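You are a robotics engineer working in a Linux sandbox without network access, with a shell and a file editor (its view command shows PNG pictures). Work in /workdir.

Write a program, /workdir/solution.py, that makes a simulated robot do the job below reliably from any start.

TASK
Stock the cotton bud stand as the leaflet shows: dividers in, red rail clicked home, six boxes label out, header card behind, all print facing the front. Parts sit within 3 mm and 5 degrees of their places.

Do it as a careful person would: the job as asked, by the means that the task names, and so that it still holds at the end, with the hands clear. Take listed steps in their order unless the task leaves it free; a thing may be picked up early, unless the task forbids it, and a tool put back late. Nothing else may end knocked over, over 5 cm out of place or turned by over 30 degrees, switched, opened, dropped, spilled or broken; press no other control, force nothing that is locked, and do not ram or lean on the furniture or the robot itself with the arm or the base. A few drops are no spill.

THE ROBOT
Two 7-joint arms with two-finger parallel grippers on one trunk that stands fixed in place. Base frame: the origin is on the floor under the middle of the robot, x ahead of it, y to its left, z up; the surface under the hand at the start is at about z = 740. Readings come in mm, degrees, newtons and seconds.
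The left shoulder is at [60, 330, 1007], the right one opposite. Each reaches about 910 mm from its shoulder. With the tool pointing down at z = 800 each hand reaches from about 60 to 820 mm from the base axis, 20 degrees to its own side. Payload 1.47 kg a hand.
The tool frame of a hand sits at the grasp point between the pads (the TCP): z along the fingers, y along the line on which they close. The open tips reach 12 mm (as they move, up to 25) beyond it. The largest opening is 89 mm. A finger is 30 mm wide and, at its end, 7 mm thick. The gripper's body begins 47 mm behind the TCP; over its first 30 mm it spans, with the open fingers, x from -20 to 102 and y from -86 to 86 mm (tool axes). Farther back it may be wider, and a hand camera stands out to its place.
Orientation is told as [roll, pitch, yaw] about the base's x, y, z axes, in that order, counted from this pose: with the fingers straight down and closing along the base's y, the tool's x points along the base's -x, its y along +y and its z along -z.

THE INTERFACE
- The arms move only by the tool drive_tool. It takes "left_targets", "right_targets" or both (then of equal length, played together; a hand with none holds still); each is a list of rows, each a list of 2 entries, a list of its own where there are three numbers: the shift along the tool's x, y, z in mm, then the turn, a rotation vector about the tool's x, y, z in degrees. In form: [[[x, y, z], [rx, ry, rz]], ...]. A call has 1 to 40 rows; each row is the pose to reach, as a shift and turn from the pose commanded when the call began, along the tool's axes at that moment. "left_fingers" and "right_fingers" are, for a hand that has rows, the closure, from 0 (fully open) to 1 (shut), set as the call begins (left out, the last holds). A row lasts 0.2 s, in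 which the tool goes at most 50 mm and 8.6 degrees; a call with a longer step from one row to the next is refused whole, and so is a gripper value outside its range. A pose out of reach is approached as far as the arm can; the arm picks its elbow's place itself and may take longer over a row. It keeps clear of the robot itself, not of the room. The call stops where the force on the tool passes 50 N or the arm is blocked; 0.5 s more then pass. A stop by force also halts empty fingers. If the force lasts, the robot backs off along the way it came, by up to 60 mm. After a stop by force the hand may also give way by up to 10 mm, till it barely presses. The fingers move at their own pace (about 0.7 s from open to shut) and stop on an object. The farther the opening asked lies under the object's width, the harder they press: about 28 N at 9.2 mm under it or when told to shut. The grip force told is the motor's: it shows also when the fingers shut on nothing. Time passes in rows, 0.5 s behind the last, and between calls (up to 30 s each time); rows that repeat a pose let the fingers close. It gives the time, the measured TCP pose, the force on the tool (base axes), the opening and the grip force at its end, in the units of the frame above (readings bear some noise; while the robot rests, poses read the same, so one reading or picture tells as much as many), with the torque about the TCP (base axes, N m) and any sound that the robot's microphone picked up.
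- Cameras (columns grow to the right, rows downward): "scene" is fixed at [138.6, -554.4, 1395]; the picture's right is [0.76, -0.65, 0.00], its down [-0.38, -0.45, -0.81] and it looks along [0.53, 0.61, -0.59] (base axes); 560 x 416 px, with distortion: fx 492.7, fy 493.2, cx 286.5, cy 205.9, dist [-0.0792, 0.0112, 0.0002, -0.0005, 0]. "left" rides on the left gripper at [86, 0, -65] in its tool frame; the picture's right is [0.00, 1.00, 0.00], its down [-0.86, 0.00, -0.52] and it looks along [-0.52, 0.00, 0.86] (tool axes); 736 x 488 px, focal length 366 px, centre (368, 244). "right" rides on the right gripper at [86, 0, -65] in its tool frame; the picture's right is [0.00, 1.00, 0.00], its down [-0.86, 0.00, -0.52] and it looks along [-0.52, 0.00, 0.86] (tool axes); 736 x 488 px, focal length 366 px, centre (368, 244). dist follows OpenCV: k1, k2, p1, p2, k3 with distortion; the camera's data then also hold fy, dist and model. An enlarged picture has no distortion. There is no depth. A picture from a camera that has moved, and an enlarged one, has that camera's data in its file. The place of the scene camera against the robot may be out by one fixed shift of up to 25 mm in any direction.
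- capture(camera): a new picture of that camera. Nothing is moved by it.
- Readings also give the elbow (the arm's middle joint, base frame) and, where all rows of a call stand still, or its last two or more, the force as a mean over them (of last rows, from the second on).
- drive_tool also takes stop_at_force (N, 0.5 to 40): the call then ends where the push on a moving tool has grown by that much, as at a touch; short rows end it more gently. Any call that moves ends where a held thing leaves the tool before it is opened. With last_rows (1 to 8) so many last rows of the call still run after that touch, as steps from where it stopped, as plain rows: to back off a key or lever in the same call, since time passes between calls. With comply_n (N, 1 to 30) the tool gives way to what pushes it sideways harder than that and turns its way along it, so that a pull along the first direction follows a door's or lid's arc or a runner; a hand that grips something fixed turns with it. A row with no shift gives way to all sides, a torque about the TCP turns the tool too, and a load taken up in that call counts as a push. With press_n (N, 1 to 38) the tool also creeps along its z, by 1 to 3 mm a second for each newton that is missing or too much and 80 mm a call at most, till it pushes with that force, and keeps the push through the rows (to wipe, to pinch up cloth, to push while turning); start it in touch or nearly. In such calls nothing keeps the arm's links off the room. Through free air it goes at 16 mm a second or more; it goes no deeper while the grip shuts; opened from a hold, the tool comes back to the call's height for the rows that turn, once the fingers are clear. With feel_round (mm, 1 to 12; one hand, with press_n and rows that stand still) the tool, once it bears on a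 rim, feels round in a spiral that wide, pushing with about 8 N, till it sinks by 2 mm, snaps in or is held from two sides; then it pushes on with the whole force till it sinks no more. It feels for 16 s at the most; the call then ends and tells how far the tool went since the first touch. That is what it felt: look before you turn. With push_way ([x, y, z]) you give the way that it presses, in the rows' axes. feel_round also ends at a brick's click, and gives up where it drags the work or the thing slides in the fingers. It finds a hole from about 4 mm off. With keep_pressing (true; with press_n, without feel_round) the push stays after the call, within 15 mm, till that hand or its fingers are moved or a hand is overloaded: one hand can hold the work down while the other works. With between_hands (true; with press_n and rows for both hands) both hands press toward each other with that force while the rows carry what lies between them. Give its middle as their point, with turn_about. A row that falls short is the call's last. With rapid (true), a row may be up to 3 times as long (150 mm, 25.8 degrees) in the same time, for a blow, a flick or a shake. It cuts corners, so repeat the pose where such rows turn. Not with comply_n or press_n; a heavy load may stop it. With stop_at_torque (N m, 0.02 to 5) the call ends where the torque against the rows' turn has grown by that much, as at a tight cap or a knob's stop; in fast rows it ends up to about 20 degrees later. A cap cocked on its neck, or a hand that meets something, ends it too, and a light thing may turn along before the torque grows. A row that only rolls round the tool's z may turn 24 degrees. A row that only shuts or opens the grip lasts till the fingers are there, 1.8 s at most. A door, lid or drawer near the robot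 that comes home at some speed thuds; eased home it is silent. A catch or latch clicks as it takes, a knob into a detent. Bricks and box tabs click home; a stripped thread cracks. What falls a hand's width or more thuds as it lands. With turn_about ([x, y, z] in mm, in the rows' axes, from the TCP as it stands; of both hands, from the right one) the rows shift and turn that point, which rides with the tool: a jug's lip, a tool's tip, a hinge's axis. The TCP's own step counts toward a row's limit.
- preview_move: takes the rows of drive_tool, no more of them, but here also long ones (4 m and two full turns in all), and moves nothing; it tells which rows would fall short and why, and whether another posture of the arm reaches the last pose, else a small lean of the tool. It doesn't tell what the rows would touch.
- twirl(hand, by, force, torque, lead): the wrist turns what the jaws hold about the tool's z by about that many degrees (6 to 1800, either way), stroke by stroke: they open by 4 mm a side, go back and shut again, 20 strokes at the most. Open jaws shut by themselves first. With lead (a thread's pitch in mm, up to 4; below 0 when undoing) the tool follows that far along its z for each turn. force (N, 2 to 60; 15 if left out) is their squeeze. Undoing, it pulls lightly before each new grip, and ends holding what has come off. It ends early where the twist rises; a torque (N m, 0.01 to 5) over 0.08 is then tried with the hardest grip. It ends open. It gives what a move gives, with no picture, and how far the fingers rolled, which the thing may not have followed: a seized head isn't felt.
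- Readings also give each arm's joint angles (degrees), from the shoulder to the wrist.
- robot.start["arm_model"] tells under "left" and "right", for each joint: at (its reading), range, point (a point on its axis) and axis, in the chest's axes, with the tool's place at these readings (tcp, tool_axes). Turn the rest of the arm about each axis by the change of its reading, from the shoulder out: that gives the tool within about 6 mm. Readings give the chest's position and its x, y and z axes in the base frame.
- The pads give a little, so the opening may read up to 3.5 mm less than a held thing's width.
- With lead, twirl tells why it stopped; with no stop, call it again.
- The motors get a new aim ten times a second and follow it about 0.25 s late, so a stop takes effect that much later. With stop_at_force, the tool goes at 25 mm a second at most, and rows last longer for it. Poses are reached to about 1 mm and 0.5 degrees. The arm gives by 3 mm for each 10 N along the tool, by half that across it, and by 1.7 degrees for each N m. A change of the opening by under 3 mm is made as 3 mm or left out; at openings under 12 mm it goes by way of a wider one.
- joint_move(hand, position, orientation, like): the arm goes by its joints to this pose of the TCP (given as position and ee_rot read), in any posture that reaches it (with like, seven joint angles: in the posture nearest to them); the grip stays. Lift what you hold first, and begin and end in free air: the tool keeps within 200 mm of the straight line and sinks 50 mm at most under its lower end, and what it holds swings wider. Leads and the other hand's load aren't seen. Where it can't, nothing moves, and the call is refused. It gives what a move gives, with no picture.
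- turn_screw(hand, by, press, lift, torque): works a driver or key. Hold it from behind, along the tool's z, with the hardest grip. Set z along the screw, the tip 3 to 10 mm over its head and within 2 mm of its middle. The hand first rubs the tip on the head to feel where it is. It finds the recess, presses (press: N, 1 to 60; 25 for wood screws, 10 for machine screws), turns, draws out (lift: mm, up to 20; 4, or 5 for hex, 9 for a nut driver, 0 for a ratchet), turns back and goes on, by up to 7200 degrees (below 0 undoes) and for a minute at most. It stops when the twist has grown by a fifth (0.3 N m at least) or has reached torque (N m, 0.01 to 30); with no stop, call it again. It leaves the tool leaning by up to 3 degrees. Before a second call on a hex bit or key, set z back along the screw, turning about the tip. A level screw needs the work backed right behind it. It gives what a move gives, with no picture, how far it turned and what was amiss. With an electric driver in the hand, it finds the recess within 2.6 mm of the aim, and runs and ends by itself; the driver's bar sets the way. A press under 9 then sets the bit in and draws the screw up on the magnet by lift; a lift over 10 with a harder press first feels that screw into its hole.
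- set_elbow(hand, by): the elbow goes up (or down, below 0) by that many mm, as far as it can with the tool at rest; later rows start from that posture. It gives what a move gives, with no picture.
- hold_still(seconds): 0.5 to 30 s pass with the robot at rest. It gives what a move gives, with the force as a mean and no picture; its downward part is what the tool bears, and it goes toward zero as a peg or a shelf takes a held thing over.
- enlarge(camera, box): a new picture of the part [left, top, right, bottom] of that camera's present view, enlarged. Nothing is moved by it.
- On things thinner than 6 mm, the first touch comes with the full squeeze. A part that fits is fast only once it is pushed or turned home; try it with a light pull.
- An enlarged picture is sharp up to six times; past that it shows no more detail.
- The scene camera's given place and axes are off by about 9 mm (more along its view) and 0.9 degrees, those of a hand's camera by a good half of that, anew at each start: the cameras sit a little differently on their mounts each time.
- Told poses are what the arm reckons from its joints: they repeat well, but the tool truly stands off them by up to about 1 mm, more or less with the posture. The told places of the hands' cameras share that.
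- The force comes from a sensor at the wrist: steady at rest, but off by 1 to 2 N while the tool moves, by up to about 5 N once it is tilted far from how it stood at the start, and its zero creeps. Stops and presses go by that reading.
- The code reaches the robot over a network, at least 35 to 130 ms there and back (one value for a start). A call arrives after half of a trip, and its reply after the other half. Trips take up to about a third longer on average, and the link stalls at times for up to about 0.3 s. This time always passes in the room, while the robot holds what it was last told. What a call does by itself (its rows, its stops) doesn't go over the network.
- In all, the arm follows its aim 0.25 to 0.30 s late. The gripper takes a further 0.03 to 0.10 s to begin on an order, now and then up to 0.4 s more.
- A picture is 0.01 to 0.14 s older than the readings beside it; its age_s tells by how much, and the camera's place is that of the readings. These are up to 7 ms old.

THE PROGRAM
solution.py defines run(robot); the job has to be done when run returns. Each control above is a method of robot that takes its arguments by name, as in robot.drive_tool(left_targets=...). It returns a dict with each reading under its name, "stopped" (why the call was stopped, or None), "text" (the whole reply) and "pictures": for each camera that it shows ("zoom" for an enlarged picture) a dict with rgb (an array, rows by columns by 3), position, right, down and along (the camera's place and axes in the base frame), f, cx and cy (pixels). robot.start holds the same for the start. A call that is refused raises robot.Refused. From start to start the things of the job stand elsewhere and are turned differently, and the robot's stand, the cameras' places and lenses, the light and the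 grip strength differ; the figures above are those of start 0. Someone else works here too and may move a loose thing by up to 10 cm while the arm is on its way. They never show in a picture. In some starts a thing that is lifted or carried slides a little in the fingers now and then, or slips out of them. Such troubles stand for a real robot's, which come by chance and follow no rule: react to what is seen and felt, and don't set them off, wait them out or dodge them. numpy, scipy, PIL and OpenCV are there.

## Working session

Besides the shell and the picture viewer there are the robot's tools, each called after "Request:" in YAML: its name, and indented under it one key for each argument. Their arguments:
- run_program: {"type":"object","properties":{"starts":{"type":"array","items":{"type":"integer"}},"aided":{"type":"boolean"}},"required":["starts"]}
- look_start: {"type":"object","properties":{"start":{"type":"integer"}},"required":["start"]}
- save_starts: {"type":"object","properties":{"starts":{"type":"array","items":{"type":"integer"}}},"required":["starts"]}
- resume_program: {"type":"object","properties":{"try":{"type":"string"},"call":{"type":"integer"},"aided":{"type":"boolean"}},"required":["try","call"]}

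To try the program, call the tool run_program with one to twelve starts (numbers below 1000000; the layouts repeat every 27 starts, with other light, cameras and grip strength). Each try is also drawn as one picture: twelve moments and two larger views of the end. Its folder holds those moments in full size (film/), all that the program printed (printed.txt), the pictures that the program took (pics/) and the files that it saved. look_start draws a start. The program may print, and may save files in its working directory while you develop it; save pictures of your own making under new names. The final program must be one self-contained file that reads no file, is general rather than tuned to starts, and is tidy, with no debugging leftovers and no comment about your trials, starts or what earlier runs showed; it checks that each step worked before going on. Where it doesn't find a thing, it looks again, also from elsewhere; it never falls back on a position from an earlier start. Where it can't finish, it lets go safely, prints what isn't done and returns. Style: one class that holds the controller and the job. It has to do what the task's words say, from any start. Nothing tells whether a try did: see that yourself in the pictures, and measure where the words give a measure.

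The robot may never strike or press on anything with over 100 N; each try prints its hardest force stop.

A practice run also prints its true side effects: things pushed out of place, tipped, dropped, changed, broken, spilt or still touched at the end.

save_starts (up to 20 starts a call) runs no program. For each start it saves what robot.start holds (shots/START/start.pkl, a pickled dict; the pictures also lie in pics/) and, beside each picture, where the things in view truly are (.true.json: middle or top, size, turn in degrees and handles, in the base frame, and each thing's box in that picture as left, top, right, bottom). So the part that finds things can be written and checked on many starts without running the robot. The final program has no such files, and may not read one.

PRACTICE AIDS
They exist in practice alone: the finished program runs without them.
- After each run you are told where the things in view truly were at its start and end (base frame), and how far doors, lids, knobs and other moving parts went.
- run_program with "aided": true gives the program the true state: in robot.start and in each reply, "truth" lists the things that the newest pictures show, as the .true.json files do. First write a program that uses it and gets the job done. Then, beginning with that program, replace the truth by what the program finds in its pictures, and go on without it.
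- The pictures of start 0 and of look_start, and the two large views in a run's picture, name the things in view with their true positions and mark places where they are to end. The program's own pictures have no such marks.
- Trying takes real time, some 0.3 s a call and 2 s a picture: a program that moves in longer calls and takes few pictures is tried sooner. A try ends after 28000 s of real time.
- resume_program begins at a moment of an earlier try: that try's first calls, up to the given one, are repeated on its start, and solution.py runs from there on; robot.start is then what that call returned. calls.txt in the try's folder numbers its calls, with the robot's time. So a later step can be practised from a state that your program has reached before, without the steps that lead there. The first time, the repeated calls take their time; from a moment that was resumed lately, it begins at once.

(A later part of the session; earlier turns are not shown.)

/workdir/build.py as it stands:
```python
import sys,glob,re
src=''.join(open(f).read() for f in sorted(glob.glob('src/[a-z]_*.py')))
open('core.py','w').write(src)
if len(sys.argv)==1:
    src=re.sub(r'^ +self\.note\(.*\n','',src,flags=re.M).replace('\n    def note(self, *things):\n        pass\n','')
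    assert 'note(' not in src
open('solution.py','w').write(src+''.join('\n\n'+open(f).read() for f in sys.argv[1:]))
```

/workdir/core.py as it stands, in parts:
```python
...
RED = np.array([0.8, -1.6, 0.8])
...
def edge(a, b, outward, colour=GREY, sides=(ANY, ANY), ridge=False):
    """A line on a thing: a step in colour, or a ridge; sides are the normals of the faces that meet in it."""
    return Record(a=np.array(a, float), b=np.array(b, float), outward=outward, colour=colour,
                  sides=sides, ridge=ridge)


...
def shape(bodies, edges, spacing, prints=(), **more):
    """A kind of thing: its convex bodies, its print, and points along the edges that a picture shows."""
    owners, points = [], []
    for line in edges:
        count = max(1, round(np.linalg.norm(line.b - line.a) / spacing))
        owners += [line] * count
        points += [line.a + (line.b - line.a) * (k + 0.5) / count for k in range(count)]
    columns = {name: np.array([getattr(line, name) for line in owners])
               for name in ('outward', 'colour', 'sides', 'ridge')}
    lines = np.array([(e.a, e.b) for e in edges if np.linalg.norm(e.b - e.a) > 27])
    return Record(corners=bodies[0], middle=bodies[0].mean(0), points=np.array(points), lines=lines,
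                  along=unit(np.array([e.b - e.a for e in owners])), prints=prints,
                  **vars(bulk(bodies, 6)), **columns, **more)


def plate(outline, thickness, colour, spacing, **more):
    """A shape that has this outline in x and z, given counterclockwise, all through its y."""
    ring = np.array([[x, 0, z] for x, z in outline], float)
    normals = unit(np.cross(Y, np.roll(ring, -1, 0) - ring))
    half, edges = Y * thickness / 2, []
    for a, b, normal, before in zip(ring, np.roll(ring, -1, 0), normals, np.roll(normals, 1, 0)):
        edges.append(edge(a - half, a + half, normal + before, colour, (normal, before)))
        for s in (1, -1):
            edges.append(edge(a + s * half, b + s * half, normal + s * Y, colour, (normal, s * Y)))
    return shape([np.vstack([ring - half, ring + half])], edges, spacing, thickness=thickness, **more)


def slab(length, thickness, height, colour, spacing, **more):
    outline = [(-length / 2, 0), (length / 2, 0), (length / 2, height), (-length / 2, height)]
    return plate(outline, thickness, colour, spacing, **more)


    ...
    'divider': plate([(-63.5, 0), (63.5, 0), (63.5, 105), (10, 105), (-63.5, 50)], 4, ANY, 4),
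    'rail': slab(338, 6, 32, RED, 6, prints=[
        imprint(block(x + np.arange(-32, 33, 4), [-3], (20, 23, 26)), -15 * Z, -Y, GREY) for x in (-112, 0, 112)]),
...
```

```bash
cd /workdir && cp -r src old/src_048 && cat dev/again.py | head -60; cat dev/railtest.py; cat dev/try1.py | head -60; cat dev/sub.py
```

```text
"""python -m dev.again KINDS WHAT runs... : repeats the logged close looks / measurements / checks with the present code"""
from dev.off import *
import re
T=r'\[([a-z0-9 ]+?) \[([^]]*)\] \[([^]]*)\] s=([\d.]+) n=(\d+)\]'
def things(line): return [Record(name=m[0],pose=frame(*Rotation.from_euler('xyz',np.array(m[2].split(),float),degrees=True).as_matrix().T,np.array(m[1].split(),float)),score=float(m[3]),count=int(m[4])) for m in re.findall(T,line)]
def load_snap(d,n,start):
    D=pickle.load(open(f'runs/{d}/snap{n}.pkl','rb'));D.pop('start0');s=Stocker(Record(start=start,Refused=ValueError));vars(s).update(D)
    for t in s.things.values(): t.model=SHAPES[t.kind];vars(t).setdefault("before",None)
    for sl in s.slots:
        if sl.part: sl.part.model=SHAPES[sl.part.kind]
    s.restock();return s
def each(d,kinds,what):
    s0,K=fresh(d);start=s0.robot.start
    sn=sorted(int(f.split('snap')[1][:-4]) for f in glob.glob(f'runs/{d}/snap*.pkl'));hand=tool=None;looked={}
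    for line in open(f'runs/{d}/log.txt'):
        w=line.split()
        if len(w)<3 or w[1]!='#': continue
        n=int(w[0])
        if w[2]=='plan':
            hand=re.search(r' (left|right) [\d.]+ ',line).group(1);depth,width=map(float,line.split('[')[0].split()[-2:])
        if w[2] not in('close','measured','check'): continue
        old=things(line);part=old[1] if w[2]=='measured' else old[0]
        if w[2] not in what or not any(k in part.name for k in kinds): continue
        s=load_snap(d,max(m for m in sn if m<n),start)
        if part.name not in s.things: continue
        p=s.things[part.name]
        if w[2]=='close':
            if gap(p.pose,part.pose)[0]>150: continue
            new=s.refine(s.group(p),[view_at(s,K,n)])[0]
        else:
            if K[n][0]!='enlarge' or K[n-1][0]!='capture': continue
            hand=K[n-1][1]['camera'];V=[view_at(s,K,m) for m in(n-1,n)];feed=list(V);s.picture=lambda *a:feed.pop(0);s.settle=lambda:None
            notes=[];s.note=lambda *a:notes.append(a)
            if w[2]=='measured':
                s.things['stand'].pose=old[0].pose
                step=np.array(line.rsplit('[',1)[1].strip('] \n').split(),float);s.lay(p,part.pose@inv(from_step(step))) if p.astray else None;p.pose=part.pose@inv(from_step(step));p.rest=None
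                s.held=Record(hand=hand,part=p,grasp=Record(tool=inv(p.pose)@s.tool(hand),depth=depth,width=width))
                try: s.measure()
                except RuntimeError as e: print('  ',e)
                new=[a for a in notes if a[0]=='measured'][-1][2]
            else:
                slot=next(sl for sl in s.slots if sl.sits is None);slot.part=p;s.lay(p,s.things['stand'].pose@slot.place);s.held=None
                s.sits(slot,s.sight_stand(hand));new=[a for a in notes if a[0]=='check'][-1][1]
        yield n,w[2],part,new,s
if __name__=='__main__':
    kinds,what=sys.argv[1].split(','),sys.argv[2].split(',')
    for d in sys.argv[3:]:
        d=d.split('/')[-1]
        for n,k,old,new,s in each(d,kinds,what):
            print(d,n,k,old.name,f'{old.score:.2f}/{old.count} -> {new.score:.2f}/{new.count}',to_step(inv(old.pose)@new.pose).round(1),flush=True)
"""python -m dev.railtest KIND NAME runs: in-hand measurements against the truth"""
from dev.again import *
kind,name=sys.argv[1:3];rows=[]
for d in sys.argv[3:]:
    d=d.split('/')[-1];K=fresh(d)[1]
    for i,(n,k,old,new,s) in enumerate(each(d,[kind],['measured'])):
        T=[t for m in (n-2,n-1,n) for t in (K[m][2].get('truth') or []) if t['name']==name]
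        if T:
            c=centre(new) if kind!='divider' else carry(new.pose,(0,0,52.5));t=min(T,key=lambda t:np.linalg.norm(c-t['centre']))
            rows.append((d,n,new.score,*((c-t['centre'])@new.pose[:3,:3])))
        if i>=1: break
a=np.array([r[2:] for r in rows]);print(len(a),'mean',a.mean(0),'sd',a.std(0))
for r in rows:
    if r[2]<0.75 or np.abs(r[3:]).max()>2.5: print(r[0],r[1],np.array(r[2:]))
RESUME = None
import os, builtins
cv2.setNumThreads(1)
try:
    import threadpoolctl; threadpoolctl.threadpool_limits(1)
except Exception: pass
class Dev(Stocker):
    def note(s, *a): s.robot.say('#', *map(desc, a))
    def advance(s):
        snap(s, s.robot)
        try: return super().advance()
        except Exception: s.note(traceback.format_exc(-3)); raise
def begin(robot, cls):
    r = Rec(robot)
    if RESUME:
        d = pickle.load(open(RESUME, 'rb')); r.start = d.pop('start0'); r.n = int(RESUME.split('snap')[1][:-4])
        s = cls(r); vars(s).update(d); s.state = robot.start
        s.settle(); s.aimed = {h: s.tool(h) for h in HANDS}
    else: s = cls(r)
    return s
def run(robot):
    s = begin(robot, Dev)
    try: s.work()
    finally: print('cpu', round(time.process_time()), 'calls', s.robot.n)
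def sub(f,a,b,n=1):
    import glob
    f=glob.glob('src/'+f+'_*.py')[0];s=open(f).read()
    assert s.count(a)>=1,(f,a)
    assert n!=1 or s.count(a)==1,(f,a,s.count(a))
    open(f,'w').write(s.replace(a,b))
def between(f,a,b,new):
    import glob
    f=glob.glob('src/'+f+'_*.py')[0];s=open(f).read();i=s.index(a);j=s.index(b,i) if b else len(s)
    open(f,'w').write(s[:i]+new+s[j:])
```

```bash
cd /workdir && export OMP_NUM_THREADS=1 OPENBLAS_NUM_THREADS=1 && python - <<'E'
from dev.sub import *
sub('a','''def plate(outline, thickness, colour, spacing, **more):
    """A shape that has this outline in x and z, given counterclockwise, all through its y."""''','''def plate(outline, thickness, colour, spacing, ends=1, **more):
    """A shape that has this outline in x and z, given counterclockwise, all through its y.

    The edges at its two ends count so many times: they alone tell where a long shape lies along its x.
    """''')
sub('a','''            edges.append(edge(a + s * half, b + s * half, normal + s * Y, colour, (normal, s * Y)))
''','''            line = edge(a + s * half, b + s * half, normal + s * Y, colour, (normal, s * Y))
            edges += [line] * (ends if abs(normal[0]) > 0.9 else 1)
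''')
sub('a',"'rail': slab(338, 6, 32, RED, 6, prints=[","'rail': slab(338, 6, 32, RED, 6, ends=3, prints=[")
sub('a',"lines = np.array([(e.a, e.b) for e in edges if np.linalg.norm(e.b - e.a) > 27])","lines = np.unique([(e.a, e.b) for e in edges if np.linalg.norm(e.b - e.a) > 27], axis=0)")
E
python build.py dev/rec.py dev/try1.py; time python -m dev.again rail close,check runs/048_* runs/047_* 2>&1 | cut -c1-130; ls dev; head -30 dev/see.py
```

```text
048_start121 149 close rail 0.94/85 -> 0.95/91 [ 0. -0.  0.  0.  0. -0.]
048_start121 239 close rail 0.96/129 -> 0.02/44 [-13.1  15.3   7.9  -9.2  -3.   -1.6]
048_start121 274 check rail 0.93/175 -> 0.94/187 [-0.2  0.1 -0.2  0.3 -0.  -0. ]
048_start122 176 close rail 0.95/89 -> 0.95/99 [ 0.  -0.  -0.  -0.1  0.   0. ]
048_start122 209 check rail 0.87/137 -> 0.87/142 [-0.3 -0.1  0.1 -0.1 -0.1 -0.1]
048_start123 144 close rail 0.94/80 -> 0.94/84 [-0.  -0.   0.  -0.1 -0.   0. ]
048_start123 176 check rail 0.86/133 -> 0.85/137 [ 0.3 -1.6  0.7 -2.6 -0.1  0. ]
048_start124 148 close rail 0.94/82 -> 0.95/86 [-0. -0.  0. -0.  0.  0.]
048_start124 181 check rail 0.82/131 -> 0.89/135 [ 0.2 -0.  -0.1 -0.1  0.1  0.1]
048_start125 214 close rail 0.94/81 -> 0.94/83 [ 0. -0. -0. -0. -0.  0.]
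048_start125 247 check rail 0.89/135 -> 0.88/140 [-0.3  0.   0.1 -0.   0.  -0. ]
048_start126 174 close rail 0.94/81 -> 0.94/83 [-0.  0. -0.  0. -0. -0.]
048_start126 221 check rail 0.85/135 -> 0.85/139 [-0.3 -0.   0.2 -0.  -0.  -0. ]
048_start127 161 close rail 0.94/75 -> 0.94/77 [-0.1 -0.   0.   0.1  0.   0. ]
048_start127 194 check rail 0.84/129 -> 0.82/131 [-0.1 -0.1  0.3 -0.  -0.  -0.1]
048_start128 145 close rail 0.89/85 -> 0.91/91 [ 0.  -0.  -0.  -0.2 -0.   0. ]
048_start128 178 check rail 0.92/143 -> 0.88/155 [ 0.1  0.1 -0.1  0.1 -0.   0. ]
048_start129 142 close rail 0.94/78 -> 0.94/82 [-0.1  0.  -0.   0.1  0.   0. ]
048_start129 176 check rail 0.86/131 -> 0.89/135 [-0.2  0.   0.1  0.  -0.  -0. ]
048_start130 142 close rail 0.69/82 -> 0.68/86 [ 0.   0.  -0.1 -0.2  0.   0. ]
048_start130 174 check rail 0.87/136 -> 0.83/149 [-1.  -0.7  0.1 -0.8  0.1 -0. ]
048_start131 143 close rail 0.94/81 -> 0.95/87 [-0.  -0.  -0.  -0.1  0.  -0. ]
048_start131 270 check rail 0.91/159 -> 0.87/169 [-0.1  0.  -0.1 -0.  -0.  -0. ]
048_start132 147 close rail 0.94/72 -> 0.94/72 [-0.  0. -0. -0. -0. -0.]
048_start132 178 check rail 0.89/128 -> 0.87/138 [-0.1 -0.1 -0.1 -0.1  0.  -0. ]
047_start100 149 close rail 0.93/82 -> 0.93/86 [ 0.1 -0.   0.  -0.2 -0.  -0. ]
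047_start100 181 check rail 0.87/133 -> 0.85/137 [-0.5  0.   0.1  0.   0.  -0. ]
047_start101 144 close rail 0.94/76 -> 0.94/76 [ 0.  0. -0. -0. -0.  0.]
047_start101 182 close rail 0.95/91 -> 0.94/99 [ 0.2 -0.3 -4.2 -0.7 -0.1  0. ]
047_start101 215 check rail 0.84/144 -> 0.85/152 [ 0.3  0.1 -0.   0.  -0.1  0. ]
047_start102 1120 close rail 0.70/82 -> 0.67/86 [-0.  -0.  -0.1 -0.1 -0.   0. ]
047_start102 1153 check rail 0.80/133 -> 0.79/135 [ 0.1 -0.   0.1 -0.  -0.  -0. ]
047_start117 147 close rail 0.94/75 -> 0.94/77 [ 0.1  0.   0.   0.  -0.  -0. ]
047_start117 189 close rail 0.94/75 -> 0.94/79 [-0.1 -0.1 -3.9 -0.2 -0.1 -0.1]
047_start117 222 check rail 0.83/130 -> 0.81/134 [ 0.3 -1.7  1.1 -2.5 -0.1 -0. ]
047_start118 190 close rail 0.94/72 -> 0.94/72 [-0.  0.  0. -0. -0. -0.]
047_start118 223 check rail 0.90/147 -> 0.92/157 [ 0.2  0.1 -0.4  0.1  0.   0.1]
047_start119 182 close rail 0.94/82 -> 0.95/86 [ 0.1 -0.  -0.  -0.   0.   0. ]
047_start119 216 check rail 0.87/134 -> 0.88/140 [-0.4  0.1  0.1  0.1 -0.  -0. ]
047_start120 187 close rail 0.81/68 -> 0.81/68 [ 0. -0.  0.  0. -0.  0.]
047_start120 219 check rail 0.82/126 -> 0.81/130 [-0.1 -0.   0.1  0.   0.   0. ]
047_start96 144 close rail 0.87/82 -> 0.86/86 [ 0.  -0.  -0.1  0.1 -0.   0. ]
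047_start96 179 close rail 0.72/82 -> 0.51/88 [-0.1 -0.3 -3.7 -0.3  0.1 -0.1]
047_start96 212 check rail 0.81/138 -> 0.84/142 [-0.2 -0.   0.3  0.   0.1 -0. ]
047_start98 153 close rail 0.72/80 -> 0.74/84 [ 0.1 -0.  -0.1 -0.2  0.  -0. ]
047_start98 185 check rail 0.85/131 -> 0.86/135 [-0.5  0.   0.3  0.  -0.1 -0.1]
047_start99 189 close rail 0.95/87 -> 0.95/93 [ 0.  0.  0.  0. -0.  0.]
047_start99 222 check rail 0.83/139 -> 0.83/145 [ 0.  -0.   0.   0.1  0.1  0. ]
again.py
base.py
chaos.py
cmp.py
collect.py
drop.py
edge.py
exp.py
exp1.py
final.py
fitstand.py
flat.py
kin.py
lint.py
mock.py
mont.py
off.py
planall.py
railtest.py
rec.py
rect.py
see.py
slips.py
standfit.pkl
sub.py
try1.py
why.py
world.py
"""python -m dev.see run... : the newest pictures of each astray part, from the run's last snapshot"""
from dev.again import *
def last(d):
    s0,K=fresh(d);n=max(int(f.split('snap')[1][:-4]) for f in glob.glob(f'runs/{d}/snap*.pkl'));s=load_snap(d,n,s0.robot.start)
    m=n
    while K[m][0] in('capture','enlarge'): m-=1
    s.state=K[m][2];return s,K
if __name__=='__main__':
    cols=[]
    for d in sys.argv[1:]:
        s,K=last(d);p=[t for t in s.things.values() if t.astray][-1];ims=[]
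        for m in shots(K)[::-1]:
            v=view_at(s,K,m);c=s.project(v,centre(p))[0]
            if len(ims)<2 and s.framed(v,c,60):
                c=(c*2).astype(int);ims.append(np.pad(draw(s,v,[p],2),((300,300),(300,300),(0,0)))[c[1]+90:c[1]+510,c[0]+90:c[0]+510])
        cols.append(np.vstack(ims))
    cv2.imwrite('m.png',np.hstack(cols))
real	0m17.510s
user	0m15.657s
sys	0m1.713s
```

```bash
cd /workdir && export OMP_NUM_THREADS=1 OPENBLAS_NUM_THREADS=1 && sed -i 's/RED, 6, ends=3,/RED, 6, ends=1,/' src/a_shapes.py && python build.py dev/rec.py dev/try1.py; python -m dev.again rail close,check runs/048_start12[13] runs/047_start96 runs/047_start117 runs/048_start130 2>&1 | cut -c1-130; sed -i 's/RED, 6, ends=1,/RED, 6, ends=3,/' src/a_shapes.py && python build.py dev/rec.py dev/try1.py; cat src/e_planning.py
```

```text
048_start121 149 close rail 0.94/85 -> 0.94/85 [ 0. -0.  0. -0.  0. -0.]
048_start121 239 close rail 0.96/129 -> 0.02/44 [-13.1  15.3   7.9  -9.2  -3.   -1.6]
048_start121 274 check rail 0.93/175 -> 0.93/175 [ 0. -0. -0. -0. -0. -0.]
048_start123 144 close rail 0.94/80 -> 0.94/80 [-0. -0.  0. -0. -0.  0.]
048_start123 176 check rail 0.86/133 -> 0.71/133 [ 0.6 -1.8  0.  -2.9 -0.3 -0.1]
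047_start96 144 close rail 0.87/82 -> 0.87/82 [ 0. -0. -0.  0. -0.  0.]
047_start96 179 close rail 0.72/82 -> 0.72/84 [-0.1  0.  -3.7 -0.3  0.1  0.1]
047_start96 212 check rail 0.81/138 -> 0.80/138 [-0. -0.  0.  0. -0. -0.]
047_start117 147 close rail 0.94/75 -> 0.94/75 [ 0.  0.  0. -0. -0. -0.]
047_start117 189 close rail 0.94/75 -> 0.94/77 [-0.1 -0.1 -3.9 -0.2 -0.1 -0.1]
047_start117 222 check rail 0.83/130 -> 0.83/130 [ 0.  0.  0.  0. -0.  0.]
048_start130 142 close rail 0.69/82 -> 0.69/82 [ 0.  0. -0. -0. -0.  0.]
048_start130 174 check rail 0.87/136 -> 0.86/139 [-0.9 -0.7  0.2 -0.8  0.1 -0. ]

    # ---- Planning a grasp for both ends of a trip ----

    @staticmethod
    def places():
        """The places in the stand, in the leaflet's order, each with the ways that lead into it.

        A way lists the part's poses in the stand's frame, from above the place to where it is let
        go; at its mouth, the part's lead is about to enter. Long plates enter with a corner first.
        Leaning forward on the way leaves the fingers room behind a box, and spares the arm some reach.
        """
        def slot(kind, place, ways, lead=0 * X):
            return Record(kind=kind, place=place, ways=ways, lead=lead, part=None, sits=None)

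        def way(place, steps, mouth, lead=0 * X):
            poses = [shift(x, y, z - place[2, 3]) @ place @ turn(Y, -tilt, lead) for x, y, z, tilt in steps]
            return [Record(poses=poses, mouth=mouth, cost=0)]

        slots = []
        for x in (LANE / 2, -LANE / 2):
            place = shift(x, -1.6, DIVIDER_SEAT) @ turn(Z, 90)
            steps = [(0, y, z, 0) for y, z in ((-3.5, HIGH_FLOOR + 28), (-3.5, HIGH_FLOOR + 3), (-3.5, LOW_FLOOR - 3),
                                               (0, LOW_FLOOR - 3), (0, DIVIDER_SEAT))]
            slots.append(slot('divider', place, way(place, steps, 1), 30 * X))
        place, lead = shift(0, GROOVE_Y, RAIL_SEAT), -169 * X
        steps = ((4.5, -6, LOW_FLOOR + 26, 3.6), (4.5, -6, LOW_FLOOR + 3, 3.6), (4.5, 0, LOW_FLOOR + 3, 3.6),
                 (4.5, 0, LOW_FLOOR - 4, 3.6), (-3, 0, LOW_FLOOR - 4, 3.6), (-2.8, 0, LOW_FLOOR - 6, 0),
                 (-2.6, 0, RAIL_SEAT + 1, 0))
        slots.append(slot('rail', place, way(place, steps, 2, lead), lead))
        for front, back, floor, wall, over in ((1.15, 48.6, HIGH_FLOOR, RIB, DIVIDER_SEAT + 108),
                                               (GROOVE_Y + 3, -20.05, LOW_FLOOR, RAIL_SEAT + 32 - LOW_FLOOR, 98)):
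            for x in (0, -LANE - 0.1, LANE + 0.1):
                ways = []
                for lean in (0, 3, 6, 8, 10, 12, 16, 20, 24):
                    overhang = wall * np.tan(np.radians(lean))
                    play = max((back - front - 43 - overhang) / 2, 0.9)
                    steps = [(play, over + 20), (play, over)]
                    if overhang > 2.5:
                        steps += [(play, floor + 2), (-1, floor + 2)]
                    poses = [shift(x, front + overhang + y, z) @ turn(X, lean) @ shift(y=21.5)
                             for y, z in steps + [(steps[-1][0], floor)]]
                    if overhang < 4:
                        ways.append(Record(poses=poses, mouth=1, cost=(lean + 2 * overhang) / 7))
                slots.append(slot('box', shift(x, (front + back) / 2, floor), ways))
        place, lead = shift(0, CARD_Y, CARD_SEAT), -100 * X
        steps = ((4, 0, HIGH_FLOOR + 95, 2), (4, 0, HIGH_FLOOR + 3, 2), (4, 0, HIGH_FLOOR - 4, 2),
                 (-1.5, 0, HIGH_FLOOR - 4, 2), (-1.5, 0, HIGH_FLOOR - 5, 0), (0, 0, CARD_SEAT, 0))
        ways = way(place, steps, 1, lead)
        ways[0].poses[0] = ways[0].poses[0] @ turn(X, 12)
        ways[0].poses[-1] = ways[0].poses[-1] @ turn(X, 0.6, 15 * Z)
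        return slots + [slot('card', place, ways, lead)]

    def ways_into(self, slot, stand=None):
        stand = self.things['stand'].pose if stand is None else stand
        return [Record(**dict(vars(way), poses=[stand @ pose for pose in way.poses])) for way in slot.ways]

    def spots(self, part):
        """Ways to set a part down on free table near the stand: a box upright or on one end, a plate leaning low."""
        stand, taken, ways = self.things['stand'].pose, [], []
        stances = {(0, 0): 0, (0, 90): 5, (0, -90): 5} if part.kind == 'box' else {
            (lean, tilt): 4 - abs(lean) / 20 for lean in (-80, -50, 0, 50, 80) for tilt in (0, 90, 180, 270)}
        around = joined([(thing.model, thing.pose) for thing in self.things.values() if thing is not part]
                        + [(bulk(self.fences, 1e4), np.eye(4))])
        places = block(np.arange(360, 700, 20), np.arange(-400, 540, 20), [TABLE])
        room = distance(places + 8 * Z, around.solids)
        costs = (np.linalg.norm(places - centre(part), axis=1) / 300 + np.abs(places - stand[:3, 3])[:, 1] / 200
                 + places[:, 0] / 300 - np.minimum(room, 110) / 30)
        for i in np.argsort(costs):
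            if room[i] > 45 and len(taken) < 4 and all(np.linalg.norm(places[i] - other) > 90 for other in taken):
                taken.append(places[i])
                for yaw, ((lean, tilt), price) in product(np.arange(-180, 180, 30), stances.items()):
                    pose = frame(*levelled(stand)[:3, :3].T, places[i]) @ turn(Z, yaw) @ turn(X, lean) @ turn(Y, tilt)
                    pose = grounded(pose @ shift(*-part.model.middle), part.model)
                    if clearance(part.model, [pose], around, 25) >= 22:
                        ways.append(Record(poses=[shift(z=22) @ pose, pose], mouth=0,
                                           cost=costs[i] - costs.min() + (price or abs(yaw) / 60)))
        return ways

    def approaches(self, part, anyhow):
        """The poses in which the fingers meet a part and lift it, clear of the stand if it is in there.

        Anyhow, they may meet a far box askew, as if it leaned toward the robot.
        """
        found, rise, stand = [], LIFT[part.kind], joined([(SHAPES['stand'], self.things['stand'].pose)])
        while part.astray and rise < 70 and clearance(part.model, [shift(z=rise) @ part.pose], stand) < 0:
            rise += 10
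        for lean in (0, 5, -5, 10, -10, 15, -15, 20, -20) if anyhow and part.kind == 'box' and not part.astray else [0]:
            pose = (part.pose if part.astray else upright(part.pose)) @ turn(X, lean, 60 * Z)
            found.append(Record(poses=[pose, shift(z=rise) @ pose], lean=lean, cost=abs(lean) / 5))
        return found

    def effort(self, hand, way, tools, reach=WRIST_REACH):
        """What a way costs with each of these grasps; infinite where the arm cannot get there from above."""
        tools = np.array([pose @ tools for pose in way.poses])
        stretch = self.stretch(hand, tools).max(0)
        nearest = self.off_column(hand, tools[..., :3, 3] - 247 * tools[..., :3, 2]).min(0)
        lowest = (tools[..., 2, :3] @ BODY_CORNERS.T + tools[..., 2, 3:]).min((0, -1))
        tilt = np.degrees(np.arccos(np.clip(-tools[-1, ..., 2, 2], -1, 1)))
        cost = (way.cost + tilt / 40 + np.maximum(tilt - 50, 0) / 25 + np.maximum(stretch - 620, 0) / 25
                + np.maximum(stretch - 633, 0) / 6 + 2 * self.failures(hand, tools[0]))
        return np.where((stretch < reach) & (nearest > COLUMN + 20) & (tilt < 92) & (lowest > TABLE), cost, np.inf)

    def plan_take(self, hand, thing, grasp, ways, around, budget=np.inf, room=3.0):
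        """The cheapest free way to close the fingers on a part with this grasp, or None.

        A grasp by the very tips is for a plate that lies flat; they then go down to what it lies on.
        """
        own, stub = joined([(thing.model, thing.pose)]), 5 * (grasp.depth < 6)
        for way in ways:
            cost = float(self.effort(hand, way, grasp.tool, UTMOST_REACH))
            tool, lifted = (pose @ grasp.tool for pose in way.poses)
            if cost >= budget or clearance(gripper(grasp.width, stub), [tool], around) < room:
                continue
            for spare in (22, 32, 45, 14, 10) if thing.kind == 'box' else (20, 14, 10, 7):
                opening = min(grasp.width + spare, 88)
                mover, before = gripper(opening, stub), tool @ withdrawn(thing.kind, grasp, 20)
                deepest = tool @ shift(z=(fingertip(grasp.width) - fingertip(opening)) * (stub > 0))
                entry = between(before, deepest, 10, 5)[::-1]
                if (clearance(gripper(opening), [tool], own) >= min(4, spare / 2.5)
                        and clearance(mover, entry[:1], around) >= room
                        and clearance(mover, entry + [before, lifted], around) >= room):
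                    return Record(way=way, tools=[before, tool, lifted], opening=opening,
                                  cost=cost + (spare < 20) * 0.4 + (spare < 10) * 2)
        return None

    def puts(self, hand, kind, grasp, ways, around, budget=np.inf, room=3.0, tries=16):
        """Free ways to bring a part so held to its place, the cheapest first."""
        costs = [float(self.effort(hand, way, grasp.tool, UTMOST_REACH)) for way in ways]
        for i in np.argsort(costs)[:tries]:
            if costs[i] >= budget:
                break
            tools = [pose @ grasp.tool for pose in ways[i].poses]
            if clearance(gripper(grasp.width), tools[::-1], around) < room + 0.5:
                continue
            away = tools[-1] @ withdrawn(kind, grasp, 12)
            wanted = 14 + int(150 * abs(tools[-1][2, 1])) * (kind == 'box')
            for spare in (wanted, 22, 14, 10, 7) if kind == 'box' else (14, 10):
                opening = min(grasp.width + min(spare, wanted), 88)
                if clearance(gripper(opening), between(away, tools[-1], 12, 5), around) >= room - 0.5:
                    yield Record(way=ways[i], tools=tools + [away], opening=opening, cost=costs[i] + (spare < 10) * 0.3)
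                    break

    def reachable(self, hand, moves, around):
        """The first of these moves that the arm gets through, with its posture; or None."""
        for move in moves:
            move.posture = self.posture_for(hand, move.tools, around)
            if move.posture is not None:
                return move
        return None

    def way_for(self, hand, kind, grasp, ways, around, room):
        return self.reachable(hand, self.puts(hand, kind, grasp, ways, around, room=room, tries=120), around)

    def connects(self, hand, part, grasp, take, put, around):
        """Whether there is a route from where a part is lifted to where it is put, and to a part astray at all."""
        bulk_ = joined([(gripper(grasp.width), np.eye(4)), (part.model, inv(grasp.tool))])
        lifted = Record(hand=hand, pose=take.tools[-1], joints=self.follow(hand, take.posture, take.tools, around),
                        loaded=True, bulk=bulk_)
        pose, joints = self.home(hand)
        empty = Record(hand=hand, pose=pose, joints=joints, loaded=False, bulk=gripper(take.opening))
        return self.route(lifted, put.tools[0], put.posture, around) and (
            not part.astray or self.route(empty, take.tools[0], take.posture, self.obstacles(hand, arm=False)))

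    def plan(self, hand, part, ways, budget=12.0, anyhow=False, routed=True):
        """The cheapest grasp with which a hand can take a part and bring it along one of the ways, or None."""
        options, around, best = grasps(part.kind, anyhow), self.obstacles(hand, part.name, arm=False), None
        tools = np.array([grasp.tool for grasp in options])
        approaches = self.approaches(part, anyhow)
        taking = np.min([self.effort(hand, way, tools) for way in approaches], axis=0)
        putting = np.full(len(options), np.inf)
        near = taking < budget
        for way in ways:
            putting[near] = np.minimum(putting[near], self.effort(hand, way, tools[near]))
        prices = np.array([grasp.cost for grasp in options])
        least = prices + taking + putting
        refusals = 0
        for i in np.argsort(least):
            if least[i] >= budget or refusals > 50:
                break
            grasp = options[i]
            take = self.plan_take(hand, part, grasp, approaches, around, budget - prices[i] - putting[i])
            puts = take and self.puts(hand, part.kind, grasp, ways, around, budget - prices[i] - take.cost)
            first = puts and next(puts, None)
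            if not first:
                continue
            put = self.reachable(hand, [take], around) and self.reachable(hand, chain([first], islice(puts, 5)), around)
            if not put:
                refusals += 1
                continue
            spin = abs(take.posture[6]) + abs(put.posture[6]) + abs(take.posture[6] - put.posture[6])
            cost = prices[i] + take.cost + put.cost + spin / 30
            if cost < budget:
                if routed and not self.connects(hand, part, grasp, take, put, around):
                    refusals += 7
                    continue
                best = Record(hand=hand, part=part, grasp=grasp, take=take, put=put, anyhow=anyhow, cost=cost)
                budget = cost - 0.1
        return best

    def hands_for(self, part):
        """The hands that may go for a part, the nearer one first; none reaches far over to the other one's side."""
        aside = (centre(part) - self.things['stand'].pose[:3, 3])[1]
        return [hand for hand in HANDS[::1 if aside > 0 else -1] if SIDE[hand] * aside > -130]

    def choose(self, parts, ways, budget=12.0, anyhow=False):
        """The cheapest plan for any of these parts."""
        best = None
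        for part in parts:
            for hand in self.hands_for(part):
                best = self.plan(hand, part, ways, best.cost if best else budget, anyhow) or best
        return best
```

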